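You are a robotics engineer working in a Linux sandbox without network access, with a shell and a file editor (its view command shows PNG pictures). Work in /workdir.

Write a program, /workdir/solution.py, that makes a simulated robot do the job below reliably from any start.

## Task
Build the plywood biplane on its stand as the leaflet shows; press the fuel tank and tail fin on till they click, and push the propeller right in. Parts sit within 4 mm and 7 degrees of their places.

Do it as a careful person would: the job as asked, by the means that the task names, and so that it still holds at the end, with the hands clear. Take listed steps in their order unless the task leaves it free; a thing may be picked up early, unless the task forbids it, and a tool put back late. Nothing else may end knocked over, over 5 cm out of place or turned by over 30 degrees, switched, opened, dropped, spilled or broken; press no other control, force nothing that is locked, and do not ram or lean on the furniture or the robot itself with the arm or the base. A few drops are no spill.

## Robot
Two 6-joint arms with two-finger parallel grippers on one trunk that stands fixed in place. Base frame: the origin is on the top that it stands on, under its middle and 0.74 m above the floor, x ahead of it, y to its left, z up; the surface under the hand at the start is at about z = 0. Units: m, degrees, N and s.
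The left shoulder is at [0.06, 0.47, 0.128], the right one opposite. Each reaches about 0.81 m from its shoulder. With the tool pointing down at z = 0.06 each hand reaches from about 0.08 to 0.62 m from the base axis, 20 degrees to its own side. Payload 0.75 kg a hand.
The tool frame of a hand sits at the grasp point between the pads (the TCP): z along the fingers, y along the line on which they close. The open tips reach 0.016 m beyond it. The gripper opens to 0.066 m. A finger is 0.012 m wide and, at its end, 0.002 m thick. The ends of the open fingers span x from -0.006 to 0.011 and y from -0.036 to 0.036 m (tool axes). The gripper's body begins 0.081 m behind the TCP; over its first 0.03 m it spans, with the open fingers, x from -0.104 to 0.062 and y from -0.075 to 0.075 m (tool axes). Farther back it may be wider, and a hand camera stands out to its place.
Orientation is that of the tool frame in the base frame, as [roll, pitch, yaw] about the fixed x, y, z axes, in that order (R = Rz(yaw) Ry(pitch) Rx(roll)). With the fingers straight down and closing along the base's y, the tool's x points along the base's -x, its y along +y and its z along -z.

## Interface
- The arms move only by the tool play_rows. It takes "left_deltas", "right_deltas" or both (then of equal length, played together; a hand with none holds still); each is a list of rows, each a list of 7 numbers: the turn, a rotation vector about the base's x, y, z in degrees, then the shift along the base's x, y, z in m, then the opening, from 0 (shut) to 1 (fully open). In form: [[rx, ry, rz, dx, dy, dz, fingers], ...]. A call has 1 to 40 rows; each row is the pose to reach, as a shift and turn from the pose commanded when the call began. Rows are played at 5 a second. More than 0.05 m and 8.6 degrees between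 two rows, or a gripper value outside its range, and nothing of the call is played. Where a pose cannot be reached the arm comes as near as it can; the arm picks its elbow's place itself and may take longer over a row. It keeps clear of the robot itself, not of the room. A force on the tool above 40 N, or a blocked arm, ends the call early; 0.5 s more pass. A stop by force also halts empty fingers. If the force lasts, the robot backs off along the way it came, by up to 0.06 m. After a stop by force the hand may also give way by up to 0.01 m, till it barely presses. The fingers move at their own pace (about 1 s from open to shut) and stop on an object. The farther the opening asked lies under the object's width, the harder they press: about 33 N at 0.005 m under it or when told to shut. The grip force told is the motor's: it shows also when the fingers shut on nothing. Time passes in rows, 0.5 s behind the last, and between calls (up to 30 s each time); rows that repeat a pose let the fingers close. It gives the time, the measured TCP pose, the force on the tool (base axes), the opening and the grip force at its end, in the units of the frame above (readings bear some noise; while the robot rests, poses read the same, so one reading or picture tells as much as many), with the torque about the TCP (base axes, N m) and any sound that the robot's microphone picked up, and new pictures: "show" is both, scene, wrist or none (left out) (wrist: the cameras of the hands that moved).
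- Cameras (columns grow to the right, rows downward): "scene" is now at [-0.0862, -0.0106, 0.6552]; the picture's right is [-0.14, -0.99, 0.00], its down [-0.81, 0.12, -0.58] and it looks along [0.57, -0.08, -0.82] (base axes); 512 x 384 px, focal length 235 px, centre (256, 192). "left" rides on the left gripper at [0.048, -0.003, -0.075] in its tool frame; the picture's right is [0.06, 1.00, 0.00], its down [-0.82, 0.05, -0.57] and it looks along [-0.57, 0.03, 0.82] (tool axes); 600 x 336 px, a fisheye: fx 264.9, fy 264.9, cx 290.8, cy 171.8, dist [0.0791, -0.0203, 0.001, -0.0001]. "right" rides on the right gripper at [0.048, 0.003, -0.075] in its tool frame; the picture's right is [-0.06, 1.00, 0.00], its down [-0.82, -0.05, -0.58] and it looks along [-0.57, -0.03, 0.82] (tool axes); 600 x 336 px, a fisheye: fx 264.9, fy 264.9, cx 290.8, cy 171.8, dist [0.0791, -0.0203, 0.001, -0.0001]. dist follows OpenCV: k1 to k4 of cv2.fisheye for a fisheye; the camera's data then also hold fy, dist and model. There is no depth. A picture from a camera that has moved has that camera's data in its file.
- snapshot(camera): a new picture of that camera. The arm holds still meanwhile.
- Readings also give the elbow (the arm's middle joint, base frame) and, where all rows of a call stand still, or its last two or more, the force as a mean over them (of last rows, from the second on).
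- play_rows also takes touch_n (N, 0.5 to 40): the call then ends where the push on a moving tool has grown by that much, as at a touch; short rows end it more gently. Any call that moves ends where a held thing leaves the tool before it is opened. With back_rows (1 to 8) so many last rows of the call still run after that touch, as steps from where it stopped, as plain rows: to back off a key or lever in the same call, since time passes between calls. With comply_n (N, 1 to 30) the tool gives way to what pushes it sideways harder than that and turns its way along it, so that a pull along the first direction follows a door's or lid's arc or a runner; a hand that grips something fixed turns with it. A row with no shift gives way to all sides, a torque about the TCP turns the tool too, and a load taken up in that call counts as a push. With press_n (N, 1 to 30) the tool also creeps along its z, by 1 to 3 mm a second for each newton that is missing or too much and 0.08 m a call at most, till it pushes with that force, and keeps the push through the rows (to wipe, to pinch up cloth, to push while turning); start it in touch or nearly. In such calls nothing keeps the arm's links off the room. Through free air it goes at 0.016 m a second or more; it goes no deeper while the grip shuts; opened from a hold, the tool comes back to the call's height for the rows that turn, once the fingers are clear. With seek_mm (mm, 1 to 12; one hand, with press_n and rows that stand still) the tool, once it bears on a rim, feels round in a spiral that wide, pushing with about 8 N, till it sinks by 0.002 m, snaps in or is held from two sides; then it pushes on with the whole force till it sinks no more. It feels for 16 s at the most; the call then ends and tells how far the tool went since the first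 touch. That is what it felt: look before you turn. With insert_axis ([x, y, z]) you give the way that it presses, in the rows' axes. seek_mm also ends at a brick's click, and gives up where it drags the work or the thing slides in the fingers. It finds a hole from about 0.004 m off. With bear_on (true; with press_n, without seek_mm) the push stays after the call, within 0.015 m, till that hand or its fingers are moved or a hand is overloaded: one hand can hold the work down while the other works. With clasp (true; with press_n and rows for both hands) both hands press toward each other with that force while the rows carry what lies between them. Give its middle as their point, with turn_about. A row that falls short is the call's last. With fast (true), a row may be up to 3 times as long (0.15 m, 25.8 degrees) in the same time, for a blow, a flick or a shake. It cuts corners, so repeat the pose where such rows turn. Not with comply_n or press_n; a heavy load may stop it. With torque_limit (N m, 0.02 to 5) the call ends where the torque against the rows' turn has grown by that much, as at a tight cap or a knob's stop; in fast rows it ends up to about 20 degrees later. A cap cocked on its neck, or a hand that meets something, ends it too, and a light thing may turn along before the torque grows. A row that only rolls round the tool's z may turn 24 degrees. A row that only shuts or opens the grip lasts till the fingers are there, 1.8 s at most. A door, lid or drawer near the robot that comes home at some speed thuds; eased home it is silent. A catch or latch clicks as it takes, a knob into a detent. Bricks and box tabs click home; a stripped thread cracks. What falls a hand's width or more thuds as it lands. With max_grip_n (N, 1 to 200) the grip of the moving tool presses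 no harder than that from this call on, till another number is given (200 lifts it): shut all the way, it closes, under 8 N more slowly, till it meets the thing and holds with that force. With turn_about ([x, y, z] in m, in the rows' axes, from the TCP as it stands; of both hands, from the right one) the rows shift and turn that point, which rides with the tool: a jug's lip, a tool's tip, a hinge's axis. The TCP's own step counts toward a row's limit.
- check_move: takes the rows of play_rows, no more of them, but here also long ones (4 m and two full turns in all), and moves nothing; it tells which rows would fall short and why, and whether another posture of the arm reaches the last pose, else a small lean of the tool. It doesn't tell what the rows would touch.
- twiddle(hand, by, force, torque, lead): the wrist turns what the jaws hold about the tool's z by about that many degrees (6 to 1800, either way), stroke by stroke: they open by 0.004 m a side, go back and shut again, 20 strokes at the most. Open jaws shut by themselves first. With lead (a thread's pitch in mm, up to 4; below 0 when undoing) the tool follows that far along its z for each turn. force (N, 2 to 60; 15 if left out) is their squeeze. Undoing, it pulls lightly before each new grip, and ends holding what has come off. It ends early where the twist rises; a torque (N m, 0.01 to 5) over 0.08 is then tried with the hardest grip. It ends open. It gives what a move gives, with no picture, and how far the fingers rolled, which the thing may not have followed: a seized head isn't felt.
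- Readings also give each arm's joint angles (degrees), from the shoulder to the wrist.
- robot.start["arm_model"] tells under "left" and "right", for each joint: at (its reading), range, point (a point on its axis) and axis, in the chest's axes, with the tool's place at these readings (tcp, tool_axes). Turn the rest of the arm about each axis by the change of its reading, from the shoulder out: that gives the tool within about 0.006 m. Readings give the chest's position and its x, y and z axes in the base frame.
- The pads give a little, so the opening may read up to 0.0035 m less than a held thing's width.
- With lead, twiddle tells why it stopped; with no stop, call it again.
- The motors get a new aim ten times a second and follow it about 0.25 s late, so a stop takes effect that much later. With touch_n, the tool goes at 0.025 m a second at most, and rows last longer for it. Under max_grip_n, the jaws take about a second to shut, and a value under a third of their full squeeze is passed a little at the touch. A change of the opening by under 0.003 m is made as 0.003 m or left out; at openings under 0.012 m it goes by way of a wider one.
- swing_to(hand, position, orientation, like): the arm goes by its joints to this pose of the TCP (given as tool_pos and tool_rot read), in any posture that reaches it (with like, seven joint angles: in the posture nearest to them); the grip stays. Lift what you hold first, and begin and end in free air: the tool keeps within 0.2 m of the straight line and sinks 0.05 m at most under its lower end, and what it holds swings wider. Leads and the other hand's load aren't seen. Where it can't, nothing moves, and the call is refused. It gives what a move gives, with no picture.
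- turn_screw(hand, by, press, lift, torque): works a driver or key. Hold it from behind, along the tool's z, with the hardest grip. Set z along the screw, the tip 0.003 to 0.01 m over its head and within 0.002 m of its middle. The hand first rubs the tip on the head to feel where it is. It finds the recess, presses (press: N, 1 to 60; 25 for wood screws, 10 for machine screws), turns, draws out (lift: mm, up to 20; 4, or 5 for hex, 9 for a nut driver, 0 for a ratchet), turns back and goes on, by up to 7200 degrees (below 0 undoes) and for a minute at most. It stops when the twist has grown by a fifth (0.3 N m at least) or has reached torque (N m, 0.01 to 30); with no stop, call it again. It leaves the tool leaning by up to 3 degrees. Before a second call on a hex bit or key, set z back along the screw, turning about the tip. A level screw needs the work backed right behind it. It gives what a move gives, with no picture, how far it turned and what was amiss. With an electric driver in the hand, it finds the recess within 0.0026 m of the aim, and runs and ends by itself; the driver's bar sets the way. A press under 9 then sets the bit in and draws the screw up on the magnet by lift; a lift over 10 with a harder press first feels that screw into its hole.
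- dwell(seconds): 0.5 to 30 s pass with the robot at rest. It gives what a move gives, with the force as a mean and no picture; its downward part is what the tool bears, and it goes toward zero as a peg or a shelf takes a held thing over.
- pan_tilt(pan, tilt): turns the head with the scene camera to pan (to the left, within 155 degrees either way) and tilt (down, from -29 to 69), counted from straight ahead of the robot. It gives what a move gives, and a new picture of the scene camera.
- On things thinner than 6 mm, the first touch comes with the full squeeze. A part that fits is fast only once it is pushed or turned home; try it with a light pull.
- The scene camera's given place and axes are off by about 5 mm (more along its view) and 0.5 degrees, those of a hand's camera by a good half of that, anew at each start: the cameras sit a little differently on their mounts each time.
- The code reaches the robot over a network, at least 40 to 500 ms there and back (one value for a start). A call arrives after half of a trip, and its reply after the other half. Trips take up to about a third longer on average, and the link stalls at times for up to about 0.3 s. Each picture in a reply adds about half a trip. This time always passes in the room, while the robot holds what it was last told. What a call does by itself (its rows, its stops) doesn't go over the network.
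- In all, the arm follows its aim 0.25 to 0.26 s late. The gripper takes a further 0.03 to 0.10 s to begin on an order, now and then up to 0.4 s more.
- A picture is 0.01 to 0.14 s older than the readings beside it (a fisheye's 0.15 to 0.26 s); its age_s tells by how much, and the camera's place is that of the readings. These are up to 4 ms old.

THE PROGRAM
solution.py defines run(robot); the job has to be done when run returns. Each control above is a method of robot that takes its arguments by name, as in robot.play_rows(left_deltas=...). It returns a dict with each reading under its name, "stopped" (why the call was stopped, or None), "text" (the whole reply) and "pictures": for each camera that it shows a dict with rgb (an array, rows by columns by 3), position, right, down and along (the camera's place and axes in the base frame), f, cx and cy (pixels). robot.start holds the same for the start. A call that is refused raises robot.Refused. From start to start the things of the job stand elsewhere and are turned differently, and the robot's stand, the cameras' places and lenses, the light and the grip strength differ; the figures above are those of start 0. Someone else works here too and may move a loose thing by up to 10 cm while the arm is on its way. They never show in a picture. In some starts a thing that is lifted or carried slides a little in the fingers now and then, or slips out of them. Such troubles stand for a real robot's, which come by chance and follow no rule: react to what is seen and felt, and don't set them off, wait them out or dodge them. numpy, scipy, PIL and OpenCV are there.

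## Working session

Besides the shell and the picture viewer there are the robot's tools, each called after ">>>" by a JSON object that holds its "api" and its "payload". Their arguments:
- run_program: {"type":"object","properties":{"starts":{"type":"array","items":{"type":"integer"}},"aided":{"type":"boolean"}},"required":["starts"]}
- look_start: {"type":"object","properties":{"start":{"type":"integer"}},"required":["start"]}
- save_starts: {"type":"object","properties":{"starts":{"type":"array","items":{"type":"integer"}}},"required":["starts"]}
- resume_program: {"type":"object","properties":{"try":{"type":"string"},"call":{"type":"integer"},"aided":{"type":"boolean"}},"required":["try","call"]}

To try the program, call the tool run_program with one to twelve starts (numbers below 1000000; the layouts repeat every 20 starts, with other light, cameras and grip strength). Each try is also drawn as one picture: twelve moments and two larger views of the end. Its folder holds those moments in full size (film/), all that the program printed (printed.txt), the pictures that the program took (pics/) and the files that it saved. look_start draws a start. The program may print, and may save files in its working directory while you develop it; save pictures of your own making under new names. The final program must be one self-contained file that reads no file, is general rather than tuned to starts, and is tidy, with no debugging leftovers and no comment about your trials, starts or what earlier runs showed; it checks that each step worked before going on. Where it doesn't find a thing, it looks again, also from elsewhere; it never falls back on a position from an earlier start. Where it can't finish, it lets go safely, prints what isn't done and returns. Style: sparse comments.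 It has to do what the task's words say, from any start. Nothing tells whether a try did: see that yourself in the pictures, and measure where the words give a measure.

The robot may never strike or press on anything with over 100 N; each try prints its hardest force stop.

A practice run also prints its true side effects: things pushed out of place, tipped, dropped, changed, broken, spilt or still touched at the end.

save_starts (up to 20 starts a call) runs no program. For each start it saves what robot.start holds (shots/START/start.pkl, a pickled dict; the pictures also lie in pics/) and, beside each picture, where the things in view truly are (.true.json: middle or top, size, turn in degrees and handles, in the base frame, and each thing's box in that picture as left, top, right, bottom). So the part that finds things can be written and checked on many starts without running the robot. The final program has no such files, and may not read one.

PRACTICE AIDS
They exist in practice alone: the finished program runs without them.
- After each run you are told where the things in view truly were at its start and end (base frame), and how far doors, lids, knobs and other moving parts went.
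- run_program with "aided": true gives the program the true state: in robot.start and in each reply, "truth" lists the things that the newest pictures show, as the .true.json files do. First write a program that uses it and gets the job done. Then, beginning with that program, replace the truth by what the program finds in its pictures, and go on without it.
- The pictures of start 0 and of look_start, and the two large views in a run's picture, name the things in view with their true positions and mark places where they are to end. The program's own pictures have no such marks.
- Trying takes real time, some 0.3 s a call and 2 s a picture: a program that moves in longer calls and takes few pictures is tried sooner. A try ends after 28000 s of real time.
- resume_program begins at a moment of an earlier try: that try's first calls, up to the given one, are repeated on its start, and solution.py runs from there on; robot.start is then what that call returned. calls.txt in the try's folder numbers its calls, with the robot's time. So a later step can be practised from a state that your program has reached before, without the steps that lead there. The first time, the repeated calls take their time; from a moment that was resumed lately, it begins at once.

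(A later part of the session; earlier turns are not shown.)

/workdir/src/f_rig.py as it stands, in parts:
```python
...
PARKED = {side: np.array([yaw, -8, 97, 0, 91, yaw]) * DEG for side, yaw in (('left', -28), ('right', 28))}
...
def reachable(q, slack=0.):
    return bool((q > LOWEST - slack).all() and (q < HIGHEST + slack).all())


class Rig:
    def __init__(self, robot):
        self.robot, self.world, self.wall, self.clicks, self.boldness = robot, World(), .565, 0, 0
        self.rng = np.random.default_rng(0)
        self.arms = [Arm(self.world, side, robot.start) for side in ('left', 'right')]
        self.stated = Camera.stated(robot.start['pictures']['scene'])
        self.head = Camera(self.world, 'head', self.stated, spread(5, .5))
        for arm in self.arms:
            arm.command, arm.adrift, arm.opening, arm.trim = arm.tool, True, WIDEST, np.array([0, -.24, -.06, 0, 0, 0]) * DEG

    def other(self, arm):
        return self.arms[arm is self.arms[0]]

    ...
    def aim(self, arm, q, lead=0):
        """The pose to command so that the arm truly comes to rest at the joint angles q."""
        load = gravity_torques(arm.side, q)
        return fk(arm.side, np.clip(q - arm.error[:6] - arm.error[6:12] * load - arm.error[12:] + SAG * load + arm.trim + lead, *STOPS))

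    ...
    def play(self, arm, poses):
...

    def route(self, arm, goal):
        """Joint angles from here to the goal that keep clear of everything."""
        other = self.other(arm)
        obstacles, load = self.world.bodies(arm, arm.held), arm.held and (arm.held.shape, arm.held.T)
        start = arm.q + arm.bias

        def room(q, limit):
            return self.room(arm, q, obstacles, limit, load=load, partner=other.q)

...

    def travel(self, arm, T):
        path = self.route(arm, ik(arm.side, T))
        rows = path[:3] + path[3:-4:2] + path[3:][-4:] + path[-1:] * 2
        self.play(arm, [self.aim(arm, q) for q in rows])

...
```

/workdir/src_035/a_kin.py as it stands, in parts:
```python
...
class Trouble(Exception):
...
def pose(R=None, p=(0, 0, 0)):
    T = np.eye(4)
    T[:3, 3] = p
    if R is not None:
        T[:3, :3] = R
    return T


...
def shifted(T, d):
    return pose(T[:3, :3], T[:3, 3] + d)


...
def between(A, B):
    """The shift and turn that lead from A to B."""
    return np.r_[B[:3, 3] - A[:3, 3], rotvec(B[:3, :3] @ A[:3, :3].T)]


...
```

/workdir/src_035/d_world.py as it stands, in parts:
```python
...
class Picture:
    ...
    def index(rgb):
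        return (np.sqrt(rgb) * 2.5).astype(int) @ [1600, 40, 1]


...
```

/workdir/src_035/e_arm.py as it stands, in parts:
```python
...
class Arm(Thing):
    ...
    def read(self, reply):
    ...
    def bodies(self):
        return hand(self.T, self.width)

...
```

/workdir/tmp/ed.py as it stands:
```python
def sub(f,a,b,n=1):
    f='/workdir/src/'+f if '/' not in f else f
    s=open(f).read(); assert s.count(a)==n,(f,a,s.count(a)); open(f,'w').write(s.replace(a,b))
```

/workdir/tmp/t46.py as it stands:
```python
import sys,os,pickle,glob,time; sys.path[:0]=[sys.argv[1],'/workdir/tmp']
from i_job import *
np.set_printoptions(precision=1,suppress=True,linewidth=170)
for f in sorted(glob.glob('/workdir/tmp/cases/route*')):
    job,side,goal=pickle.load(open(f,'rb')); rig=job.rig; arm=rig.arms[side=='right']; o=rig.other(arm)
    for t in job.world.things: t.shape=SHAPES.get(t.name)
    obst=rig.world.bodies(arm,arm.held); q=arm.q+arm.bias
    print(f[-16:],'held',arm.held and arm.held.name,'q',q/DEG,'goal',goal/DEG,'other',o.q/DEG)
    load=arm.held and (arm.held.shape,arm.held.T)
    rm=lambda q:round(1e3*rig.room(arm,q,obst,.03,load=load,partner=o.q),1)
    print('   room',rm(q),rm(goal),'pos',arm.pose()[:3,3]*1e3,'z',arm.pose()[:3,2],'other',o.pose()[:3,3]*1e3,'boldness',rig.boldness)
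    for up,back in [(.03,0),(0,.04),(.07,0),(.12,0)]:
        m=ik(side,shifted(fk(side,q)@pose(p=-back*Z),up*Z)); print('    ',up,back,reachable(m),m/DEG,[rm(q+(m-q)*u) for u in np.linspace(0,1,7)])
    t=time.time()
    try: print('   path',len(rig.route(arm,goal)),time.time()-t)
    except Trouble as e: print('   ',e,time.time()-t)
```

```bash
cd /workdir/tmp; export OMP_NUM_THREADS=1; python3 - <<'E'
s=open('/workdir/src/f_rig.py').read()
a=s.index('    def route(self, arm, goal):'); b=s.index('    def travel(self, arm, T):')
s=s[:a]+s[b:]
s=s.replace('''        path = self.route(arm, ik(arm.side, T))
''','''        path = Route(self, arm, ik(arm.side, T)).path()
''')
s=s.replace('''class Rig:
''','''class Route:
    """Finds joint angles from where an arm is to a goal that keep clear of everything."""

    OFF = [(0, 0), (.03, 0), (0, .04), (.07, 0), (.04, .06), (.12, 0), (.08, .1), (.19, 0)]

    def __init__(self, rig, arm, goal):
        self.rig, self.arm, self.start, self.goal = rig, arm, arm.q + arm.bias, goal
        self.obstacles, self.load = rig.world.bodies(arm, arm.held), arm.held and (arm.held.shape, arm.held.T)
        self.ends = [(fk(arm.side, q), self.room(q, .02)) for q in (self.start, goal)]
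        self.trees = [[self.start]], [[goal]]

    def room(self, q, limit):
        return self.rig.room(self.arm, q, self.obstacles, limit, load=self.load, partner=self.rig.other(self.arm).q)

    def steps(self, nodes, fineness=1):
        path = []
        for a, b in zip(nodes, nodes[1:]):
            d = between(fk(self.arm.side, a), fk(self.arm.side, b))
            n = int(fineness * max(norm(d[:3]) / .02, abs(b - a).max() / (4 * DEG))) + 1
            path += [a + (b - a) * (k + 1) / n for k in range(n)]
        return path

    def free(self, nodes, margin):
        """Whether a way keeps the margin, or near its ends about as much room as there is there."""
        for fineness in (1, 3):
            for q in np.random.default_rng(0).permutation(self.steps(nodes, fineness)):
                T = fk(self.arm.side, q)
                need = min(margin, *(g - 2 * MM + 6 * margin * max(norm(between(E, T) * [1, 1, 1, .1, .1, .1]) - .025, 0) for E, g in self.ends))
                if self.room(q, need + MM) < need:
                    return False
        return True

    def away(self, q, up, back):
        moved = ik(self.arm.side, shifted(fk(self.arm.side, q) @ pose(p=-back * Z), up * Z))
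        return moved if reachable(moved) and abs(moved - q).max() < 50 * DEG else q - np.array([0, 2.2, -.7, 0, 0, 0]) * (up + back)

    def plain(self):
        """Ways that step up or back at both ends; where there is little room, those that don't come last."""
        def cost(pair):
            return np.sum(pair) + sum(g < .01 and not any(step) for step, (_, g) in zip(pair, self.ends))

        vias = [(cost(pair), pair, []) for pair in itertools.product(self.OFF, self.OFF)]
        vias += [(cost((step, step)) + .5, (step, step), [PARKED[self.arm.side]]) for step in self.OFF]
        for _, (first, last), middle in sorted(vias, key=lambda via: via[0]):
            nodes = [self.away(self.start, *first), *middle, self.away(self.goal, *last)]
            if all(reachable(q, 8 * DEG) for q in nodes):
                yield [self.start, *nodes, self.goal]

    def explored(self, margin, rounds):
        """Grows a tree of free moves from each end, and gives the ways that link their nearest branches."""
        rng = self.rig.rng
        for k in range(rounds):
            tree = self.trees[k % 2]
            base = self.away(tree[rng.integers(len(tree))][-1], *rng.uniform(0, .06, 2) * rng.integers(2))
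            q = np.clip(base + rng.normal(size=6) * [.3, .3, .4, .4, .4, .7] * rng.uniform(.1, 1), LOWEST, HIGHEST)
            branch = min(tree, key=lambda b: norm(b[-1] - q))
            if self.free([branch[-1], q], margin):
                tree.append(branch + [q])
                out, back = (min(t, key=lambda b: norm(b[-1] - q)) for t in self.trees)
                yield out + back[::-1]

    def path(self):
        for margin, rounds in ((.025, 100), (.012, 300), (.004, 1500)):
            for nodes in self.plain():
                if self.free(nodes, margin):
                    return self.steps(nodes)
            for nodes in self.explored(margin, rounds):
                if self.free(nodes, margin):
                    for k in range(len(nodes) - 3, 1, -1):
                        if self.free([nodes[k - 1], nodes[k + 1]], margin):
                            del nodes[k]
                    return self.steps(nodes)
        raise Trouble('no free way for the %s arm' % self.arm.side)


class Rig:
''')
open('/workdir/src/f_rig.py','w').write(s)
E
cd /workdir; sed -i 's/len(rig.route(arm,goal))/len(Route(rig,arm,goal).path())/' tmp/t46.py; python3 tmp/t46.py /workdir/src | grep -v '^     ' | grep -v '^   room'| cut -c1-60; grep -n "route" src/*.py tmp/devjob.py tmp/fake.py
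```

```text
start149_254.pkl held None q [-113.6   -3.7  146.4   81.7   
   path 76 6.125588417053223
start149_256.pkl held None q [-113.7   -3.8  146.4   82.1   
   path 69 6.314300298690796
start149_259.pkl held None q [-123.4   -7.2  145.4   73.9   
   path 64 5.7310097217559814
start155_304.pkl held None q [-30.8 -17.1 133.8 -13.6  71.3 
   path 54 0.2868843078613281
start157_320.pkl held None q [-43.2 -22.6 143.3 -17.2  60.8 
   path 36 1.4386582374572754
start157_325.pkl held None q [-42.6 -22.8 143.5 -17.3  61.2 
   path 28 2.866260051727295
```

```bash
cd /workdir/tmp; export OMP_NUM_THREADS=1; python3 - <<'E'
from ed import sub
sub('f_rig.py','''        """Grows a tree of free moves from each end, and gives the ways that link their nearest branches."""''','''        """Grows a tree of free moves from each end till their nearest branches can be linked."""''')
sub('f_rig.py','''                yield out + back[::-1]

    def path(self):
        for margin, rounds in ((.025, 100), (.012, 300), (.004, 1500)):
            for nodes in self.plain():
                if self.free(nodes, margin):
                    return self.steps(nodes)
            for nodes in self.explored(margin, rounds):
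                if self.free(nodes, margin):
                    for k in range(len(nodes) - 3, 1, -1):
                        if self.free([nodes[k - 1], nodes[k + 1]], margin):
                            del nodes[k]
                    return self.steps(nodes)
        raise''','''                if self.free([out[-1], back[-1]], margin):
                    nodes = out + back[::-1]
                    for i in range(len(nodes) - 3, 1, -1):
                        if self.free([nodes[i - 1], nodes[i + 1]], margin):
                            del nodes[i]
                    return nodes

    def path(self):
        """The way in steps: long ones where there is room to spare, else short ones with a halt at each corner."""
        for margin, rounds in ((.025, 100), (.012, 300), (.004, 1500)):
            nodes = next((way for way in self.plain() if self.free(way, margin)), None) or self.explored(margin, rounds)
            if nodes:
                path = self.steps(nodes if margin > .02 else np.repeat(nodes, 2, axis=0))
                return path[:3] + path[3:-4:1 + (margin > .02)] + path[3:][-4:] + path[-1:] * 2
        raise''')
sub('f_rig.py','''        path = Route(self, arm, ik(arm.side, T)).path()
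        rows = path[:3] + path[3:-4:2] + path[3:][-4:] + path[-1:] * 2
        self.play(arm, [self.aim(arm, q) for q in rows])
''','''        self.play(arm, [self.aim(arm, q) for q in Route(self, arm, ik(arm.side, T)).path()])
''')
E
cd /workdir; python3 tmp/t46.py /workdir/src | grep -v '^     ' | grep -v '^   room'| cut -c1-60; W=140 bash tmp/ll.sh 036_start120 176 258 | grep -v look; W=140 bash tmp/ll.sh 036_start134 355 372 | grep -v look;  W=140 bash tmp/ll.sh 036_start141 362 384 | grep -v look
```

```text
start149_254.pkl held None q [-113.6   -3.7  146.4   81.7   
   path 84 4.742856502532959
start149_256.pkl held None q [-113.7   -3.8  146.4   82.1   
   path 77 5.228988885879517
start149_259.pkl held None q [-123.4   -7.2  145.4   73.9   
   path 72 4.639226913452148
start155_304.pkl held None q [-30.8 -17.1 133.8 -13.6  71.3 
   path 33 0.2616233825683594
start157_320.pkl held None q [-43.2 -22.6 143.3 -17.2  60.8 
   path 24 1.2301318645477295
start157_325.pkl held None q [-42.6 -22.8 143.5 -17.3  61.2 
   path 34 2.4920156002044678
176 stage [2.6 2.6 14. 1. 0. 0. 0.] seen [-1.3 2.3 36.7] rot [-1.4 2.2 -0.2] S [248.2 -13.4]
178 stage [2.6 2.6 14. 1. 0. 0. 0.] seen [2.5 2.2 13.7] rot [-1. 1.9 -0.3] S [248.3 -13.4]
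180 stage [2.6 2.6 4. 1. 0. 0. 0.] seen [3.8 2.7 2.6] rot [-1. 2. 0.] S [248.3 -13.4]
183 stage [-0.6 -0.6 -2.5 1. -0.2 -0.2 -2.] seen [-0.5 2. -0.7] rot [-1.1 -5.3 0.8] S [248.1 -13.4]
185 stage [-0.9 -2.6 -2.5 1. -0.2 -0.2 -2.] seen [-1.6 2.2 0.3] rot [-1.4 -6.8 1.6] S [247.8 -13.5]
187 stage [-0.9 -4.6 -2.5 1. -0.2 -0.2 -2.] seen [-1.3 1.3 -0.2] rot [-1.8 -5.1 1.3] S [248.4 -13.]
189 stage [-0.9 -6.6 -2.5 1. -0.2 -0.2 -2.] seen [-0.3 -1.1 -1.] rot [-3.4 -3.1 0.7] S [248.7 -13.2]
191 stage [0 0 10 0 0 0 0] seen [0.8 -3.1 4.4] rot [2.1 5.6 1.1] S [248.5 -13.6]
191 > withdraw strut 
193 stage [2.6 -2.6 14. 1. 0. 0. 0.] seen [-0.1 -3. 11.9] rot [1.8 2.3 -0.2] S [248.2 -13.4]
195 stage [2.6 -2.6 4. 1. 0. 0. 0.] seen [1.3 -2.3 4.2] rot [1.5 2.3 -0.3] S [248.2 -13.3]
198 stage [-0.6 0.6 -2.5 1. -0.2 0.2 -2.] seen [0.3 -0.8 -2.2] rot [2.5 -3. -1.5] S [247.9 -13.4]
200 stage [-1.7 2.2 -2.5 1. -0.2 0.2 -2.] seen [-0.7 0.3 -0.3] rot [2.9 -3.1 -1.] S [247. -14.]
202 stage [-1.7 2.7 -2.5 1. -0.2 0.2 -2.] seen [-0.7 0.1 -0.6] rot [3.3 -2.6 -0.9] S [247.2 -14.1]
204 stage [-1.9 3.4 -2.5 1. -0.2 0.2 -2.] seen [-0.9 0.1 -0.7] rot [3.1 -3.1 -0.8] S [247. -14.7]
206 stage [0 0 10 0 0 0 0] seen [0.4 -0.3 0.1] rot [0.8 8.8 0.3] S [247. -14.6]
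206 > withdraw strut 
208 stage [-2.6 -2.6 14. 1. 0. 0. 0.] seen [0.1 -0.4 -1.3] rot [5.1 1.6 1.2] S [247.4 -14.8]
210 stage [-2.6 -2.6 4. 1. 0. 0. 0.] seen [-6.7 1.7 13.3] rot [-9.8 0.9 -3.] S [247.5 -14.9]
212 stage [-2.6 -2.6 4. 1. 0. 0. 0.] seen [-2.8 -1.6 0.5] rot [-1.4 2.9 0.2] S [247.3 -15.2]
215 stage [0.6 0.6 -2.5 1. 0.2 0.2 -2.] seen [0. -0.6 -2.4] rot [-0.2 2.1 0.6] S [245.6 -15.8]
217 stage [0. -0.3 -2.9 0. 0.1 0.1 -2.] seen [0.2 -0.3 -1.] rot [0.7 -6. -0.4] S [247.9 -15.1]
219 stage [0. 0. -6. 0. -0. -0. -2.5] seen [0.1 -0.3 -0.9] rot [1.1 -6.5 -0.6] S [248.2 -15.]
221 stage [0 0 10 0 0 0 0] seen [-0.5 2. 3.3] rot [1.1 0.4 -0.4] S [248.7 -15.1]
221 > withdraw strut 
223 stage [2.6 2.6 14. 1. 0. 0. 0.] seen [4. 3.2 9.3] rot [-1.1 2.5 -0.2] S [248.6 -15.1]
225 stage [2.6 2.6 4. 1. 0. 0. 0.] seen [1.8 2.8 3.3] rot [-1.3 2.2 -0.3] S [248.6 -15.1]
228 stage [-0.6 -0.6 -2.5 1. -0.2 -0.2 -2.] seen [-0.3 3.3 -1.4] rot [-1.8 -3.3 0.6] S [249.6 -14.4]
230 stage [-1.1 -2.6 -2.5 1. -0.2 -0.2 -2.] seen [-0.4 3.3 -1.3] rot [-1.9 -3.7 0.6] S [250.1 -14.2]
232 stage [-1.6 -4.6 -2.5 1. -0.2 -0.2 -2.] seen [-0.5 3.2 -0.8] rot [-2.6 -2.6 0.7] S [250.9 -13.8]
234 stage [-1.9 -6.6 -2.5 1. -0.2 -0.2 -2.] seen [-0.5 3.1 -0.2] rot [-3.3 -1.1 1.] S [250.7 -14.]
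236 stage [0 0 10 0 0 0 0] seen [0.6 -3.7 7.1] rot [2.6 3.4 1.1] S [248.8 -15.2]
236 > withdraw strut 
238 stage [2.6 -2.6 14. 1. 0. 0. 0.] seen [3.7 -2.5 10.8] rot [1.5 2.1 -0.] S [248.7 -15.2]
240 stage [2.6 -2.6 4. 1. 0. 0. 0.] seen [2.7 -2.1 2.7] rot [1.5 2.3 -0.1] S [248.8 -15.2]
243 stage [-0.6 0.6 -2.5 1. -0.2 0.2 -2.] seen [-0.4 -0.5 -1.7] rot [2.1 -4.4 -1.1] S [248. -15.1]
245 stage [-1. 1.9 -2.5 1. -0.2 0.2 -2.] seen [0.2 -0.6 -1.4] rot [3.4 -3.8 -1.6] S [248.3 -15.1]
247 stage [-2. 3.2 -2.5 1. -0.2 0.2 -2.] seen [0. -0.1 -1.1] rot [3. -3.5 -1.2] S [248.2 -15.4]
249 stage [-2.8 4.1 -2.5 1. -0.2 0.2 -2.] seen [-0.1 0.1 -0.7] rot [3.3 -3.5 -1.1] S [248. -16.3]
251 stage [0 0 10 0 0 0 0] seen [0.3 -0.3 -0.5] rot [0.7 7.3 0.3] S [247.8 -16.6]
252 612 > withdraw strut STUCK
256 DONE strut [0.4 -1. -0.4 0. 0.4 -0.5] clicks 0
256 audit strut [0.4 -1. -0.4 0. 0.4 -0.5]
356 stage [4.6 -4.6 -1. 1. 0.2 -0.2 -2.] seen [1.2 -0.5 -4.8] rot [1. -0.4 1.6] S [341.6 57.1]
358 stage [0.6 -0.2 -5.3 0. 0.1 -0.1 -2.] seen [1.6 0. -10.3] rot [0.1 -1.1 -0.5] S [341.4 57.]
365 > press fin (12, 19, 26)
363 stage [-4.6 -4.6 -1. 1. -0.2 -0.2 -2.] seen [2.7 0.9 -0.7] rot [0.7 0.9 -2.4] S [324.6 67.7]
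365 stage [-6.6 -6.3 -1. 1. -0.2 -0.2 -2.] seen [0.2 -0.2 -3.5] rot [0.4 -2.3 -0.9] S [324.7 67.9]
367 stage [0.1 -0.1 -4. 0. -0.1 -0.1 -2.] seen [0.4 -0. -9.] rot [-0.9 -1.5 0.5] S [324.9 67.7]
374 > press fin (12, 19, 26)
```

```bash
cd /workdir; cat > tmp/t47.py <<'E'
import glob,re,sys,collections,numpy as np
num=lambda s:[float(x) for x in s.split()]
for r in sorted(glob.glob('/workdir/runs/0[23][0-9]_*/log.txt')):
    if r.split('/')[3]<'026': continue
    L=open(r).read().split('\n'); H=[]
    for l in L:
        m=re.match(r'(\d+) \d+ +stage \[(.*?)\] read .* seen \[(.*?)\] rot \[(.*?)\]',l)
        if m: H.append((int(m.group(1)),num(m.group(2)),num(m.group(3)),num(m.group(4))))
        if '> withdraw' in l and '031_start43' not in r:
            a,b=H[-2],H[-1]
            print(r.split('/')[3].replace('start',''),b[0],l.split('withdraw ')[1].ljust(12),'before tilt',a[1][3],'cmd',a[1][:2],a[2],'after z',b[2][2],'roty',b[3][1])
E
python3 tmp/t47.py | sort -k3,3 -s | tr -d ',' | cut -c1-120
```

```text
026_21 499 fin          before tilt 1.0 cmd [-6.6 -4.9] [0.4 -0.2 -1.9] after z 7.2 roty -4.4
026_31 358 fin          before tilt 1.0 cmd [2.9 3.6] [0.7 0.3 -2.0] after z 10.5 roty 5.3
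026_35 391 fin          before tilt 1.0 cmd [6.6 -6.6] [-2.2 2.9 -0.5] after z 4.3 roty 3.2
026_36 414 fin          before tilt 0.0 cmd [-0.6 0.2] [-1.6 -1.0 0.1] after z 6.7 roty -0.8
031_45 390 fin          before tilt 1.0 cmd [5.4 4.6] [-0.0 1.5 -1.0] after z 5.4 roty 1.4
031_45 405 fin          before tilt 1.0 cmd [-6.6 4.5] [2.1 0.2 2.1] after z 7.0 roty -1.3
034_112 332 fin          before tilt 1.0 cmd [6.6 6.5] [0.6 -0.1 -1.9] after z 9.6 roty 1.5
034_94 392 fin          before tilt 1.0 cmd [2.7 5.1] [1.4 0.6 -0.4] after z 7.0 roty 2.7
034_94 407 fin          before tilt 1.0 cmd [3.5 -4.3] [1.3 -1.2 -0.8] after z 7.9 roty 0.1
035_125 390 fin          before tilt 1.0 cmd [5.2 3.2] [0.2 1.1 -2.1] after z 8.1 roty 0.3
035_134 349 fin          before tilt 1.0 cmd [4.6 5.3] [0.8 0.2 -1.5] after z 8.6 roty 5.8
035_120 156 fuselage     before tilt 1.0 cmd [-2.6 -2.6] [-0.9 -2.2 -0.5] after z 8.1 roty 0.5
026_29 114 lower wing   before tilt 0.0 cmd [0.0 0.0] [-3.7 2.1 -1.0] after z 5.0 roty 0.1
029_33 139 lower wing   before tilt 1.0 cmd [-2.5 -0.6] [0.7 -3.6 0.6] after z 10.8 roty -0.2
029_33 154 lower wing   before tilt 1.0 cmd [6.3 -3.6] [-0.9 -0.2 -0.4] after z 10.7 roty -0.0
029_33 167 lower wing   before tilt 1.0 cmd [-4.6 3.6] [-0.4 3.7 -1.1] after z 7.6 roty 0.0
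031_54 88 lower wing   before tilt 1.0 cmd [0.7 -2.6] [0.9 -2.4 -0.5] after z 9.6 roty -0.1
034_105 99 lower wing   before tilt 1.0 cmd [-2.5 1.9] [-0.8 2.7 -0.8] after z 10.1 roty 0.9
035_122 139 lower wing   before tilt 1.0 cmd [2.5 1.7] [2.5 -0.2 -1.7] after z 9.8 roty 0.0
036_134 94 lower wing   before tilt 1.0 cmd [2.6 -2.6] [3.3 -1.1 0.0] after z 5.1 roty -1.2
036_149 95 lower wing   before tilt 1.0 cmd [0.6 0.6] [3.6 -1.0 -0.8] after z 8.8 roty -0.5
036_149 110 lower wing   before tilt 0.0 cmd [0.0 0.0] [3.2 -1.6 -1.0] after z 11.4 roty -0.2
036_156 89 lower wing   before tilt 1.0 cmd [-0.6 -0.6] [-0.3 -2.1 -0.7] after z 4.7 roty 0.4
026_24 415 propeller    before tilt 1.0 cmd [2.7 6.6] [3.2 2.2 1.0] after z 5.9 roty 1.8
026_25 411 propeller    before tilt 1.0 cmd [2.7 6.6] [0.6 6.6 -1.7] after z 5.8 roty -3.8
026_25 424 propeller    before tilt 1.0 cmd [0.6 -0.6] [2.2 -1.7 -0.3] after z 9.4 roty 0.0
031_52 384 propeller    before tilt 1.0 cmd [2.2 -0.6] [0.2 -2.7 -1.6] after z 7.1 roty 0.8
031_52 393 propeller    before tilt 1.0 cmd [-0.6 -0.6] [0.0 -2.3 -1.4] after z 8.9 roty -1.2
031_57 371 propeller    before tilt 1.0 cmd [-0.6 -0.6] [0.4 -6.9 -0.5] after z 9.7 roty 0.8
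034_109 436 propeller    before tilt 1.0 cmd [0.6 -0.6] [-2.7 -3.8 1.6] after z 6.4 roty 0.5
034_112 382 propeller    before tilt 1.0 cmd [1.1 -0.6] [0.7 -2.2 -1.4] after z 9.3 roty 0.3
034_81 421 propeller    before tilt 1.0 cmd [2.6 -1.1] [2.4 -6.7 -0.3] after z 9.6 roty 0.1
034_83 426 propeller    before tilt 1.0 cmd [-0.6 -0.6] [1.6 -5.9 1.0] after z 9.1 roty -0.3
035_121 389 propeller    before tilt 1.0 cmd [2.6 -0.6] [2.4 -6.1 0.1] after z 8.4 roty 0.1
035_139 408 propeller    before tilt 1.0 cmd [-0.6 -0.6] [0.5 -2.1 -0.5] after z 8.6 roty 0.3
036_143 408 propeller    before tilt 1.0 cmd [-0.6 -0.6] [7.8 -5.5 -1.4] after z 8.2 roty 0.9
036_143 421 propeller    before tilt 1.0 cmd [0.6 -0.6] [-11.1 -9.9 -6.9] after z 10.3 roty 0.2
036_151 378 propeller    before tilt 1.0 cmd [-3.0 -6.6] [-0.4 4.1 -2.0] after z 16.3 roty -1.3
026_21 222 strut        before tilt 1.0 cmd [2.4 -4.6] [2.6 1.8 3.3] after z 3.8 roty -1.7
026_21 235 strut        before tilt 1.0 cmd [-4.2 -4.6] [-2.7 -0.7 1.7] after z 1.2 roty -5.6
026_22 159 strut        before tilt 1.0 cmd [1.3 1.0] [-0.2 2.0 0.1] after z 4.2 roty 8.6
026_24 160 strut        before tilt 1.0 cmd [1.4 1.5] [2.5 1.7 -0.5] after z 7.6 roty 2.6
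026_35 172 strut        before tilt 1.0 cmd [2.5 3.6] [1.7 5.3 -0.5] after z 4.4 roty 4.5
031_59 169 strut        before tilt 0.0 cmd [-1.1 0.7] [-1.7 0.6 0.9] after z 6.7 roty -0.7
031_59 184 strut        before tilt 1.0 cmd [-3.0 0.6] [0.1 1.1 -1.4] after z 5.5 roty 5.1
031_59 197 strut        before tilt 1.0 cmd [0.6 0.6] [1.2 5.3 3.1] after z 1.3 roty 1.0
034_102 227 strut        before tilt 1.0 cmd [0.6 -1.0] [0.7 -0.7 -1.9] after z 8.8 roty -1.6
034_99 175 strut        before tilt 0.0 cmd [0.8 0.5] [-0.3 2.4 -0.4] after z 12.6 roty 0.3
035_120 205 strut        before tilt 1.0 cmd [-1.8 -2.1] [-0.4 -0.8 -0.8] after z 7.5 roty 5.4
035_120 220 strut STUCK  before tilt 1.0 cmd [-2.8 3.0] [-0.2 0.3 -0.2] after z -1.1 roty 8.4
035_126 221 strut STUCK  before tilt 1.0 cmd [0.6 2.6] [2.1 -0.2 -0.3] after z -2.6 roty -9.4
035_135 220 strut        before tilt 1.0 cmd [3.4 4.1] [3.1 5.2 -0.5] after z 4.8 roty 3.4
035_139 179 strut        before tilt 0.0 cmd [-0.3 -4.3] [-1.6 0.2 -0.7] after z 7.6 roty -0.0
036_120 191 strut        before tilt 1.0 cmd [-0.9 -6.6] [-0.3 -1.1 -1.0] after z 4.4 roty 5.6
036_120 206 strut        before tilt 1.0 cmd [-1.9 3.4] [-0.9 0.1 -0.7] after z 0.1 roty 8.8
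036_120 221 strut        before tilt 0.0 cmd [0.0 0.0] [0.1 -0.3 -0.9] after z 3.3 roty 0.4
036_120 236 strut        before tilt 1.0 cmd [-1.9 -6.6] [-0.5 3.1 -0.2] after z 7.1 roty 3.4
036_120 251 strut STUCK  before tilt 1.0 cmd [-2.8 4.1] [-0.1 0.1 -0.7] after z -0.5 roty 7.3
036_159 183 strut        before tilt 1.0 cmd [-2.9 -4.6] [-2.3 3.5 0.1] after z 5.9 roty 6.9
035_121 305 tailplane    before tilt 1.0 cmd [2.6 2.6] [3.1 1.3 0.3] after z 12.1 roty 0.0
026_21 413 tank         before tilt 1.0 cmd [-6.6 6.6] [3.2 -3.5 -0.7] after z 8.4 roty -4.2
026_36 271 tank         before tilt 1.0 cmd [-4.9 4.8] [-0.8 0.7 -0.2] after z 7.5 roty -0.4
035_125 273 tank         before tilt 1.0 cmd [-5.7 -6.6] [-1.0 -0.5 -1.4] after z 8.6 roty -4.2
036_156 320 tank         before tilt 1.0 cmd [-4.9 4.7] [-0.6 0.5 -0.3] after z 8.8 roty -0.6
036_157 261 tank         before tilt 1.0 cmd [-2.6 -2.6] [-3.6 3.4 -1.5] after z 10.8 roty 2.9
026_23 287 upper wing   before tilt 1.0 cmd [-2.6 -2.6] [-6.7 -6.4 0.8] after z 10.2 roty -1.4
026_31 226 upper wing   before tilt 1.0 cmd [-4.2 -4.0] [0.4 -3.8 2.2] after z 2.5 roty -2.4
034_83 240 upper wing   before tilt 1.0 cmd [-2.6 -2.6] [-3.0 -5.6 0.1] after z 11.5 roty -1.0
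```

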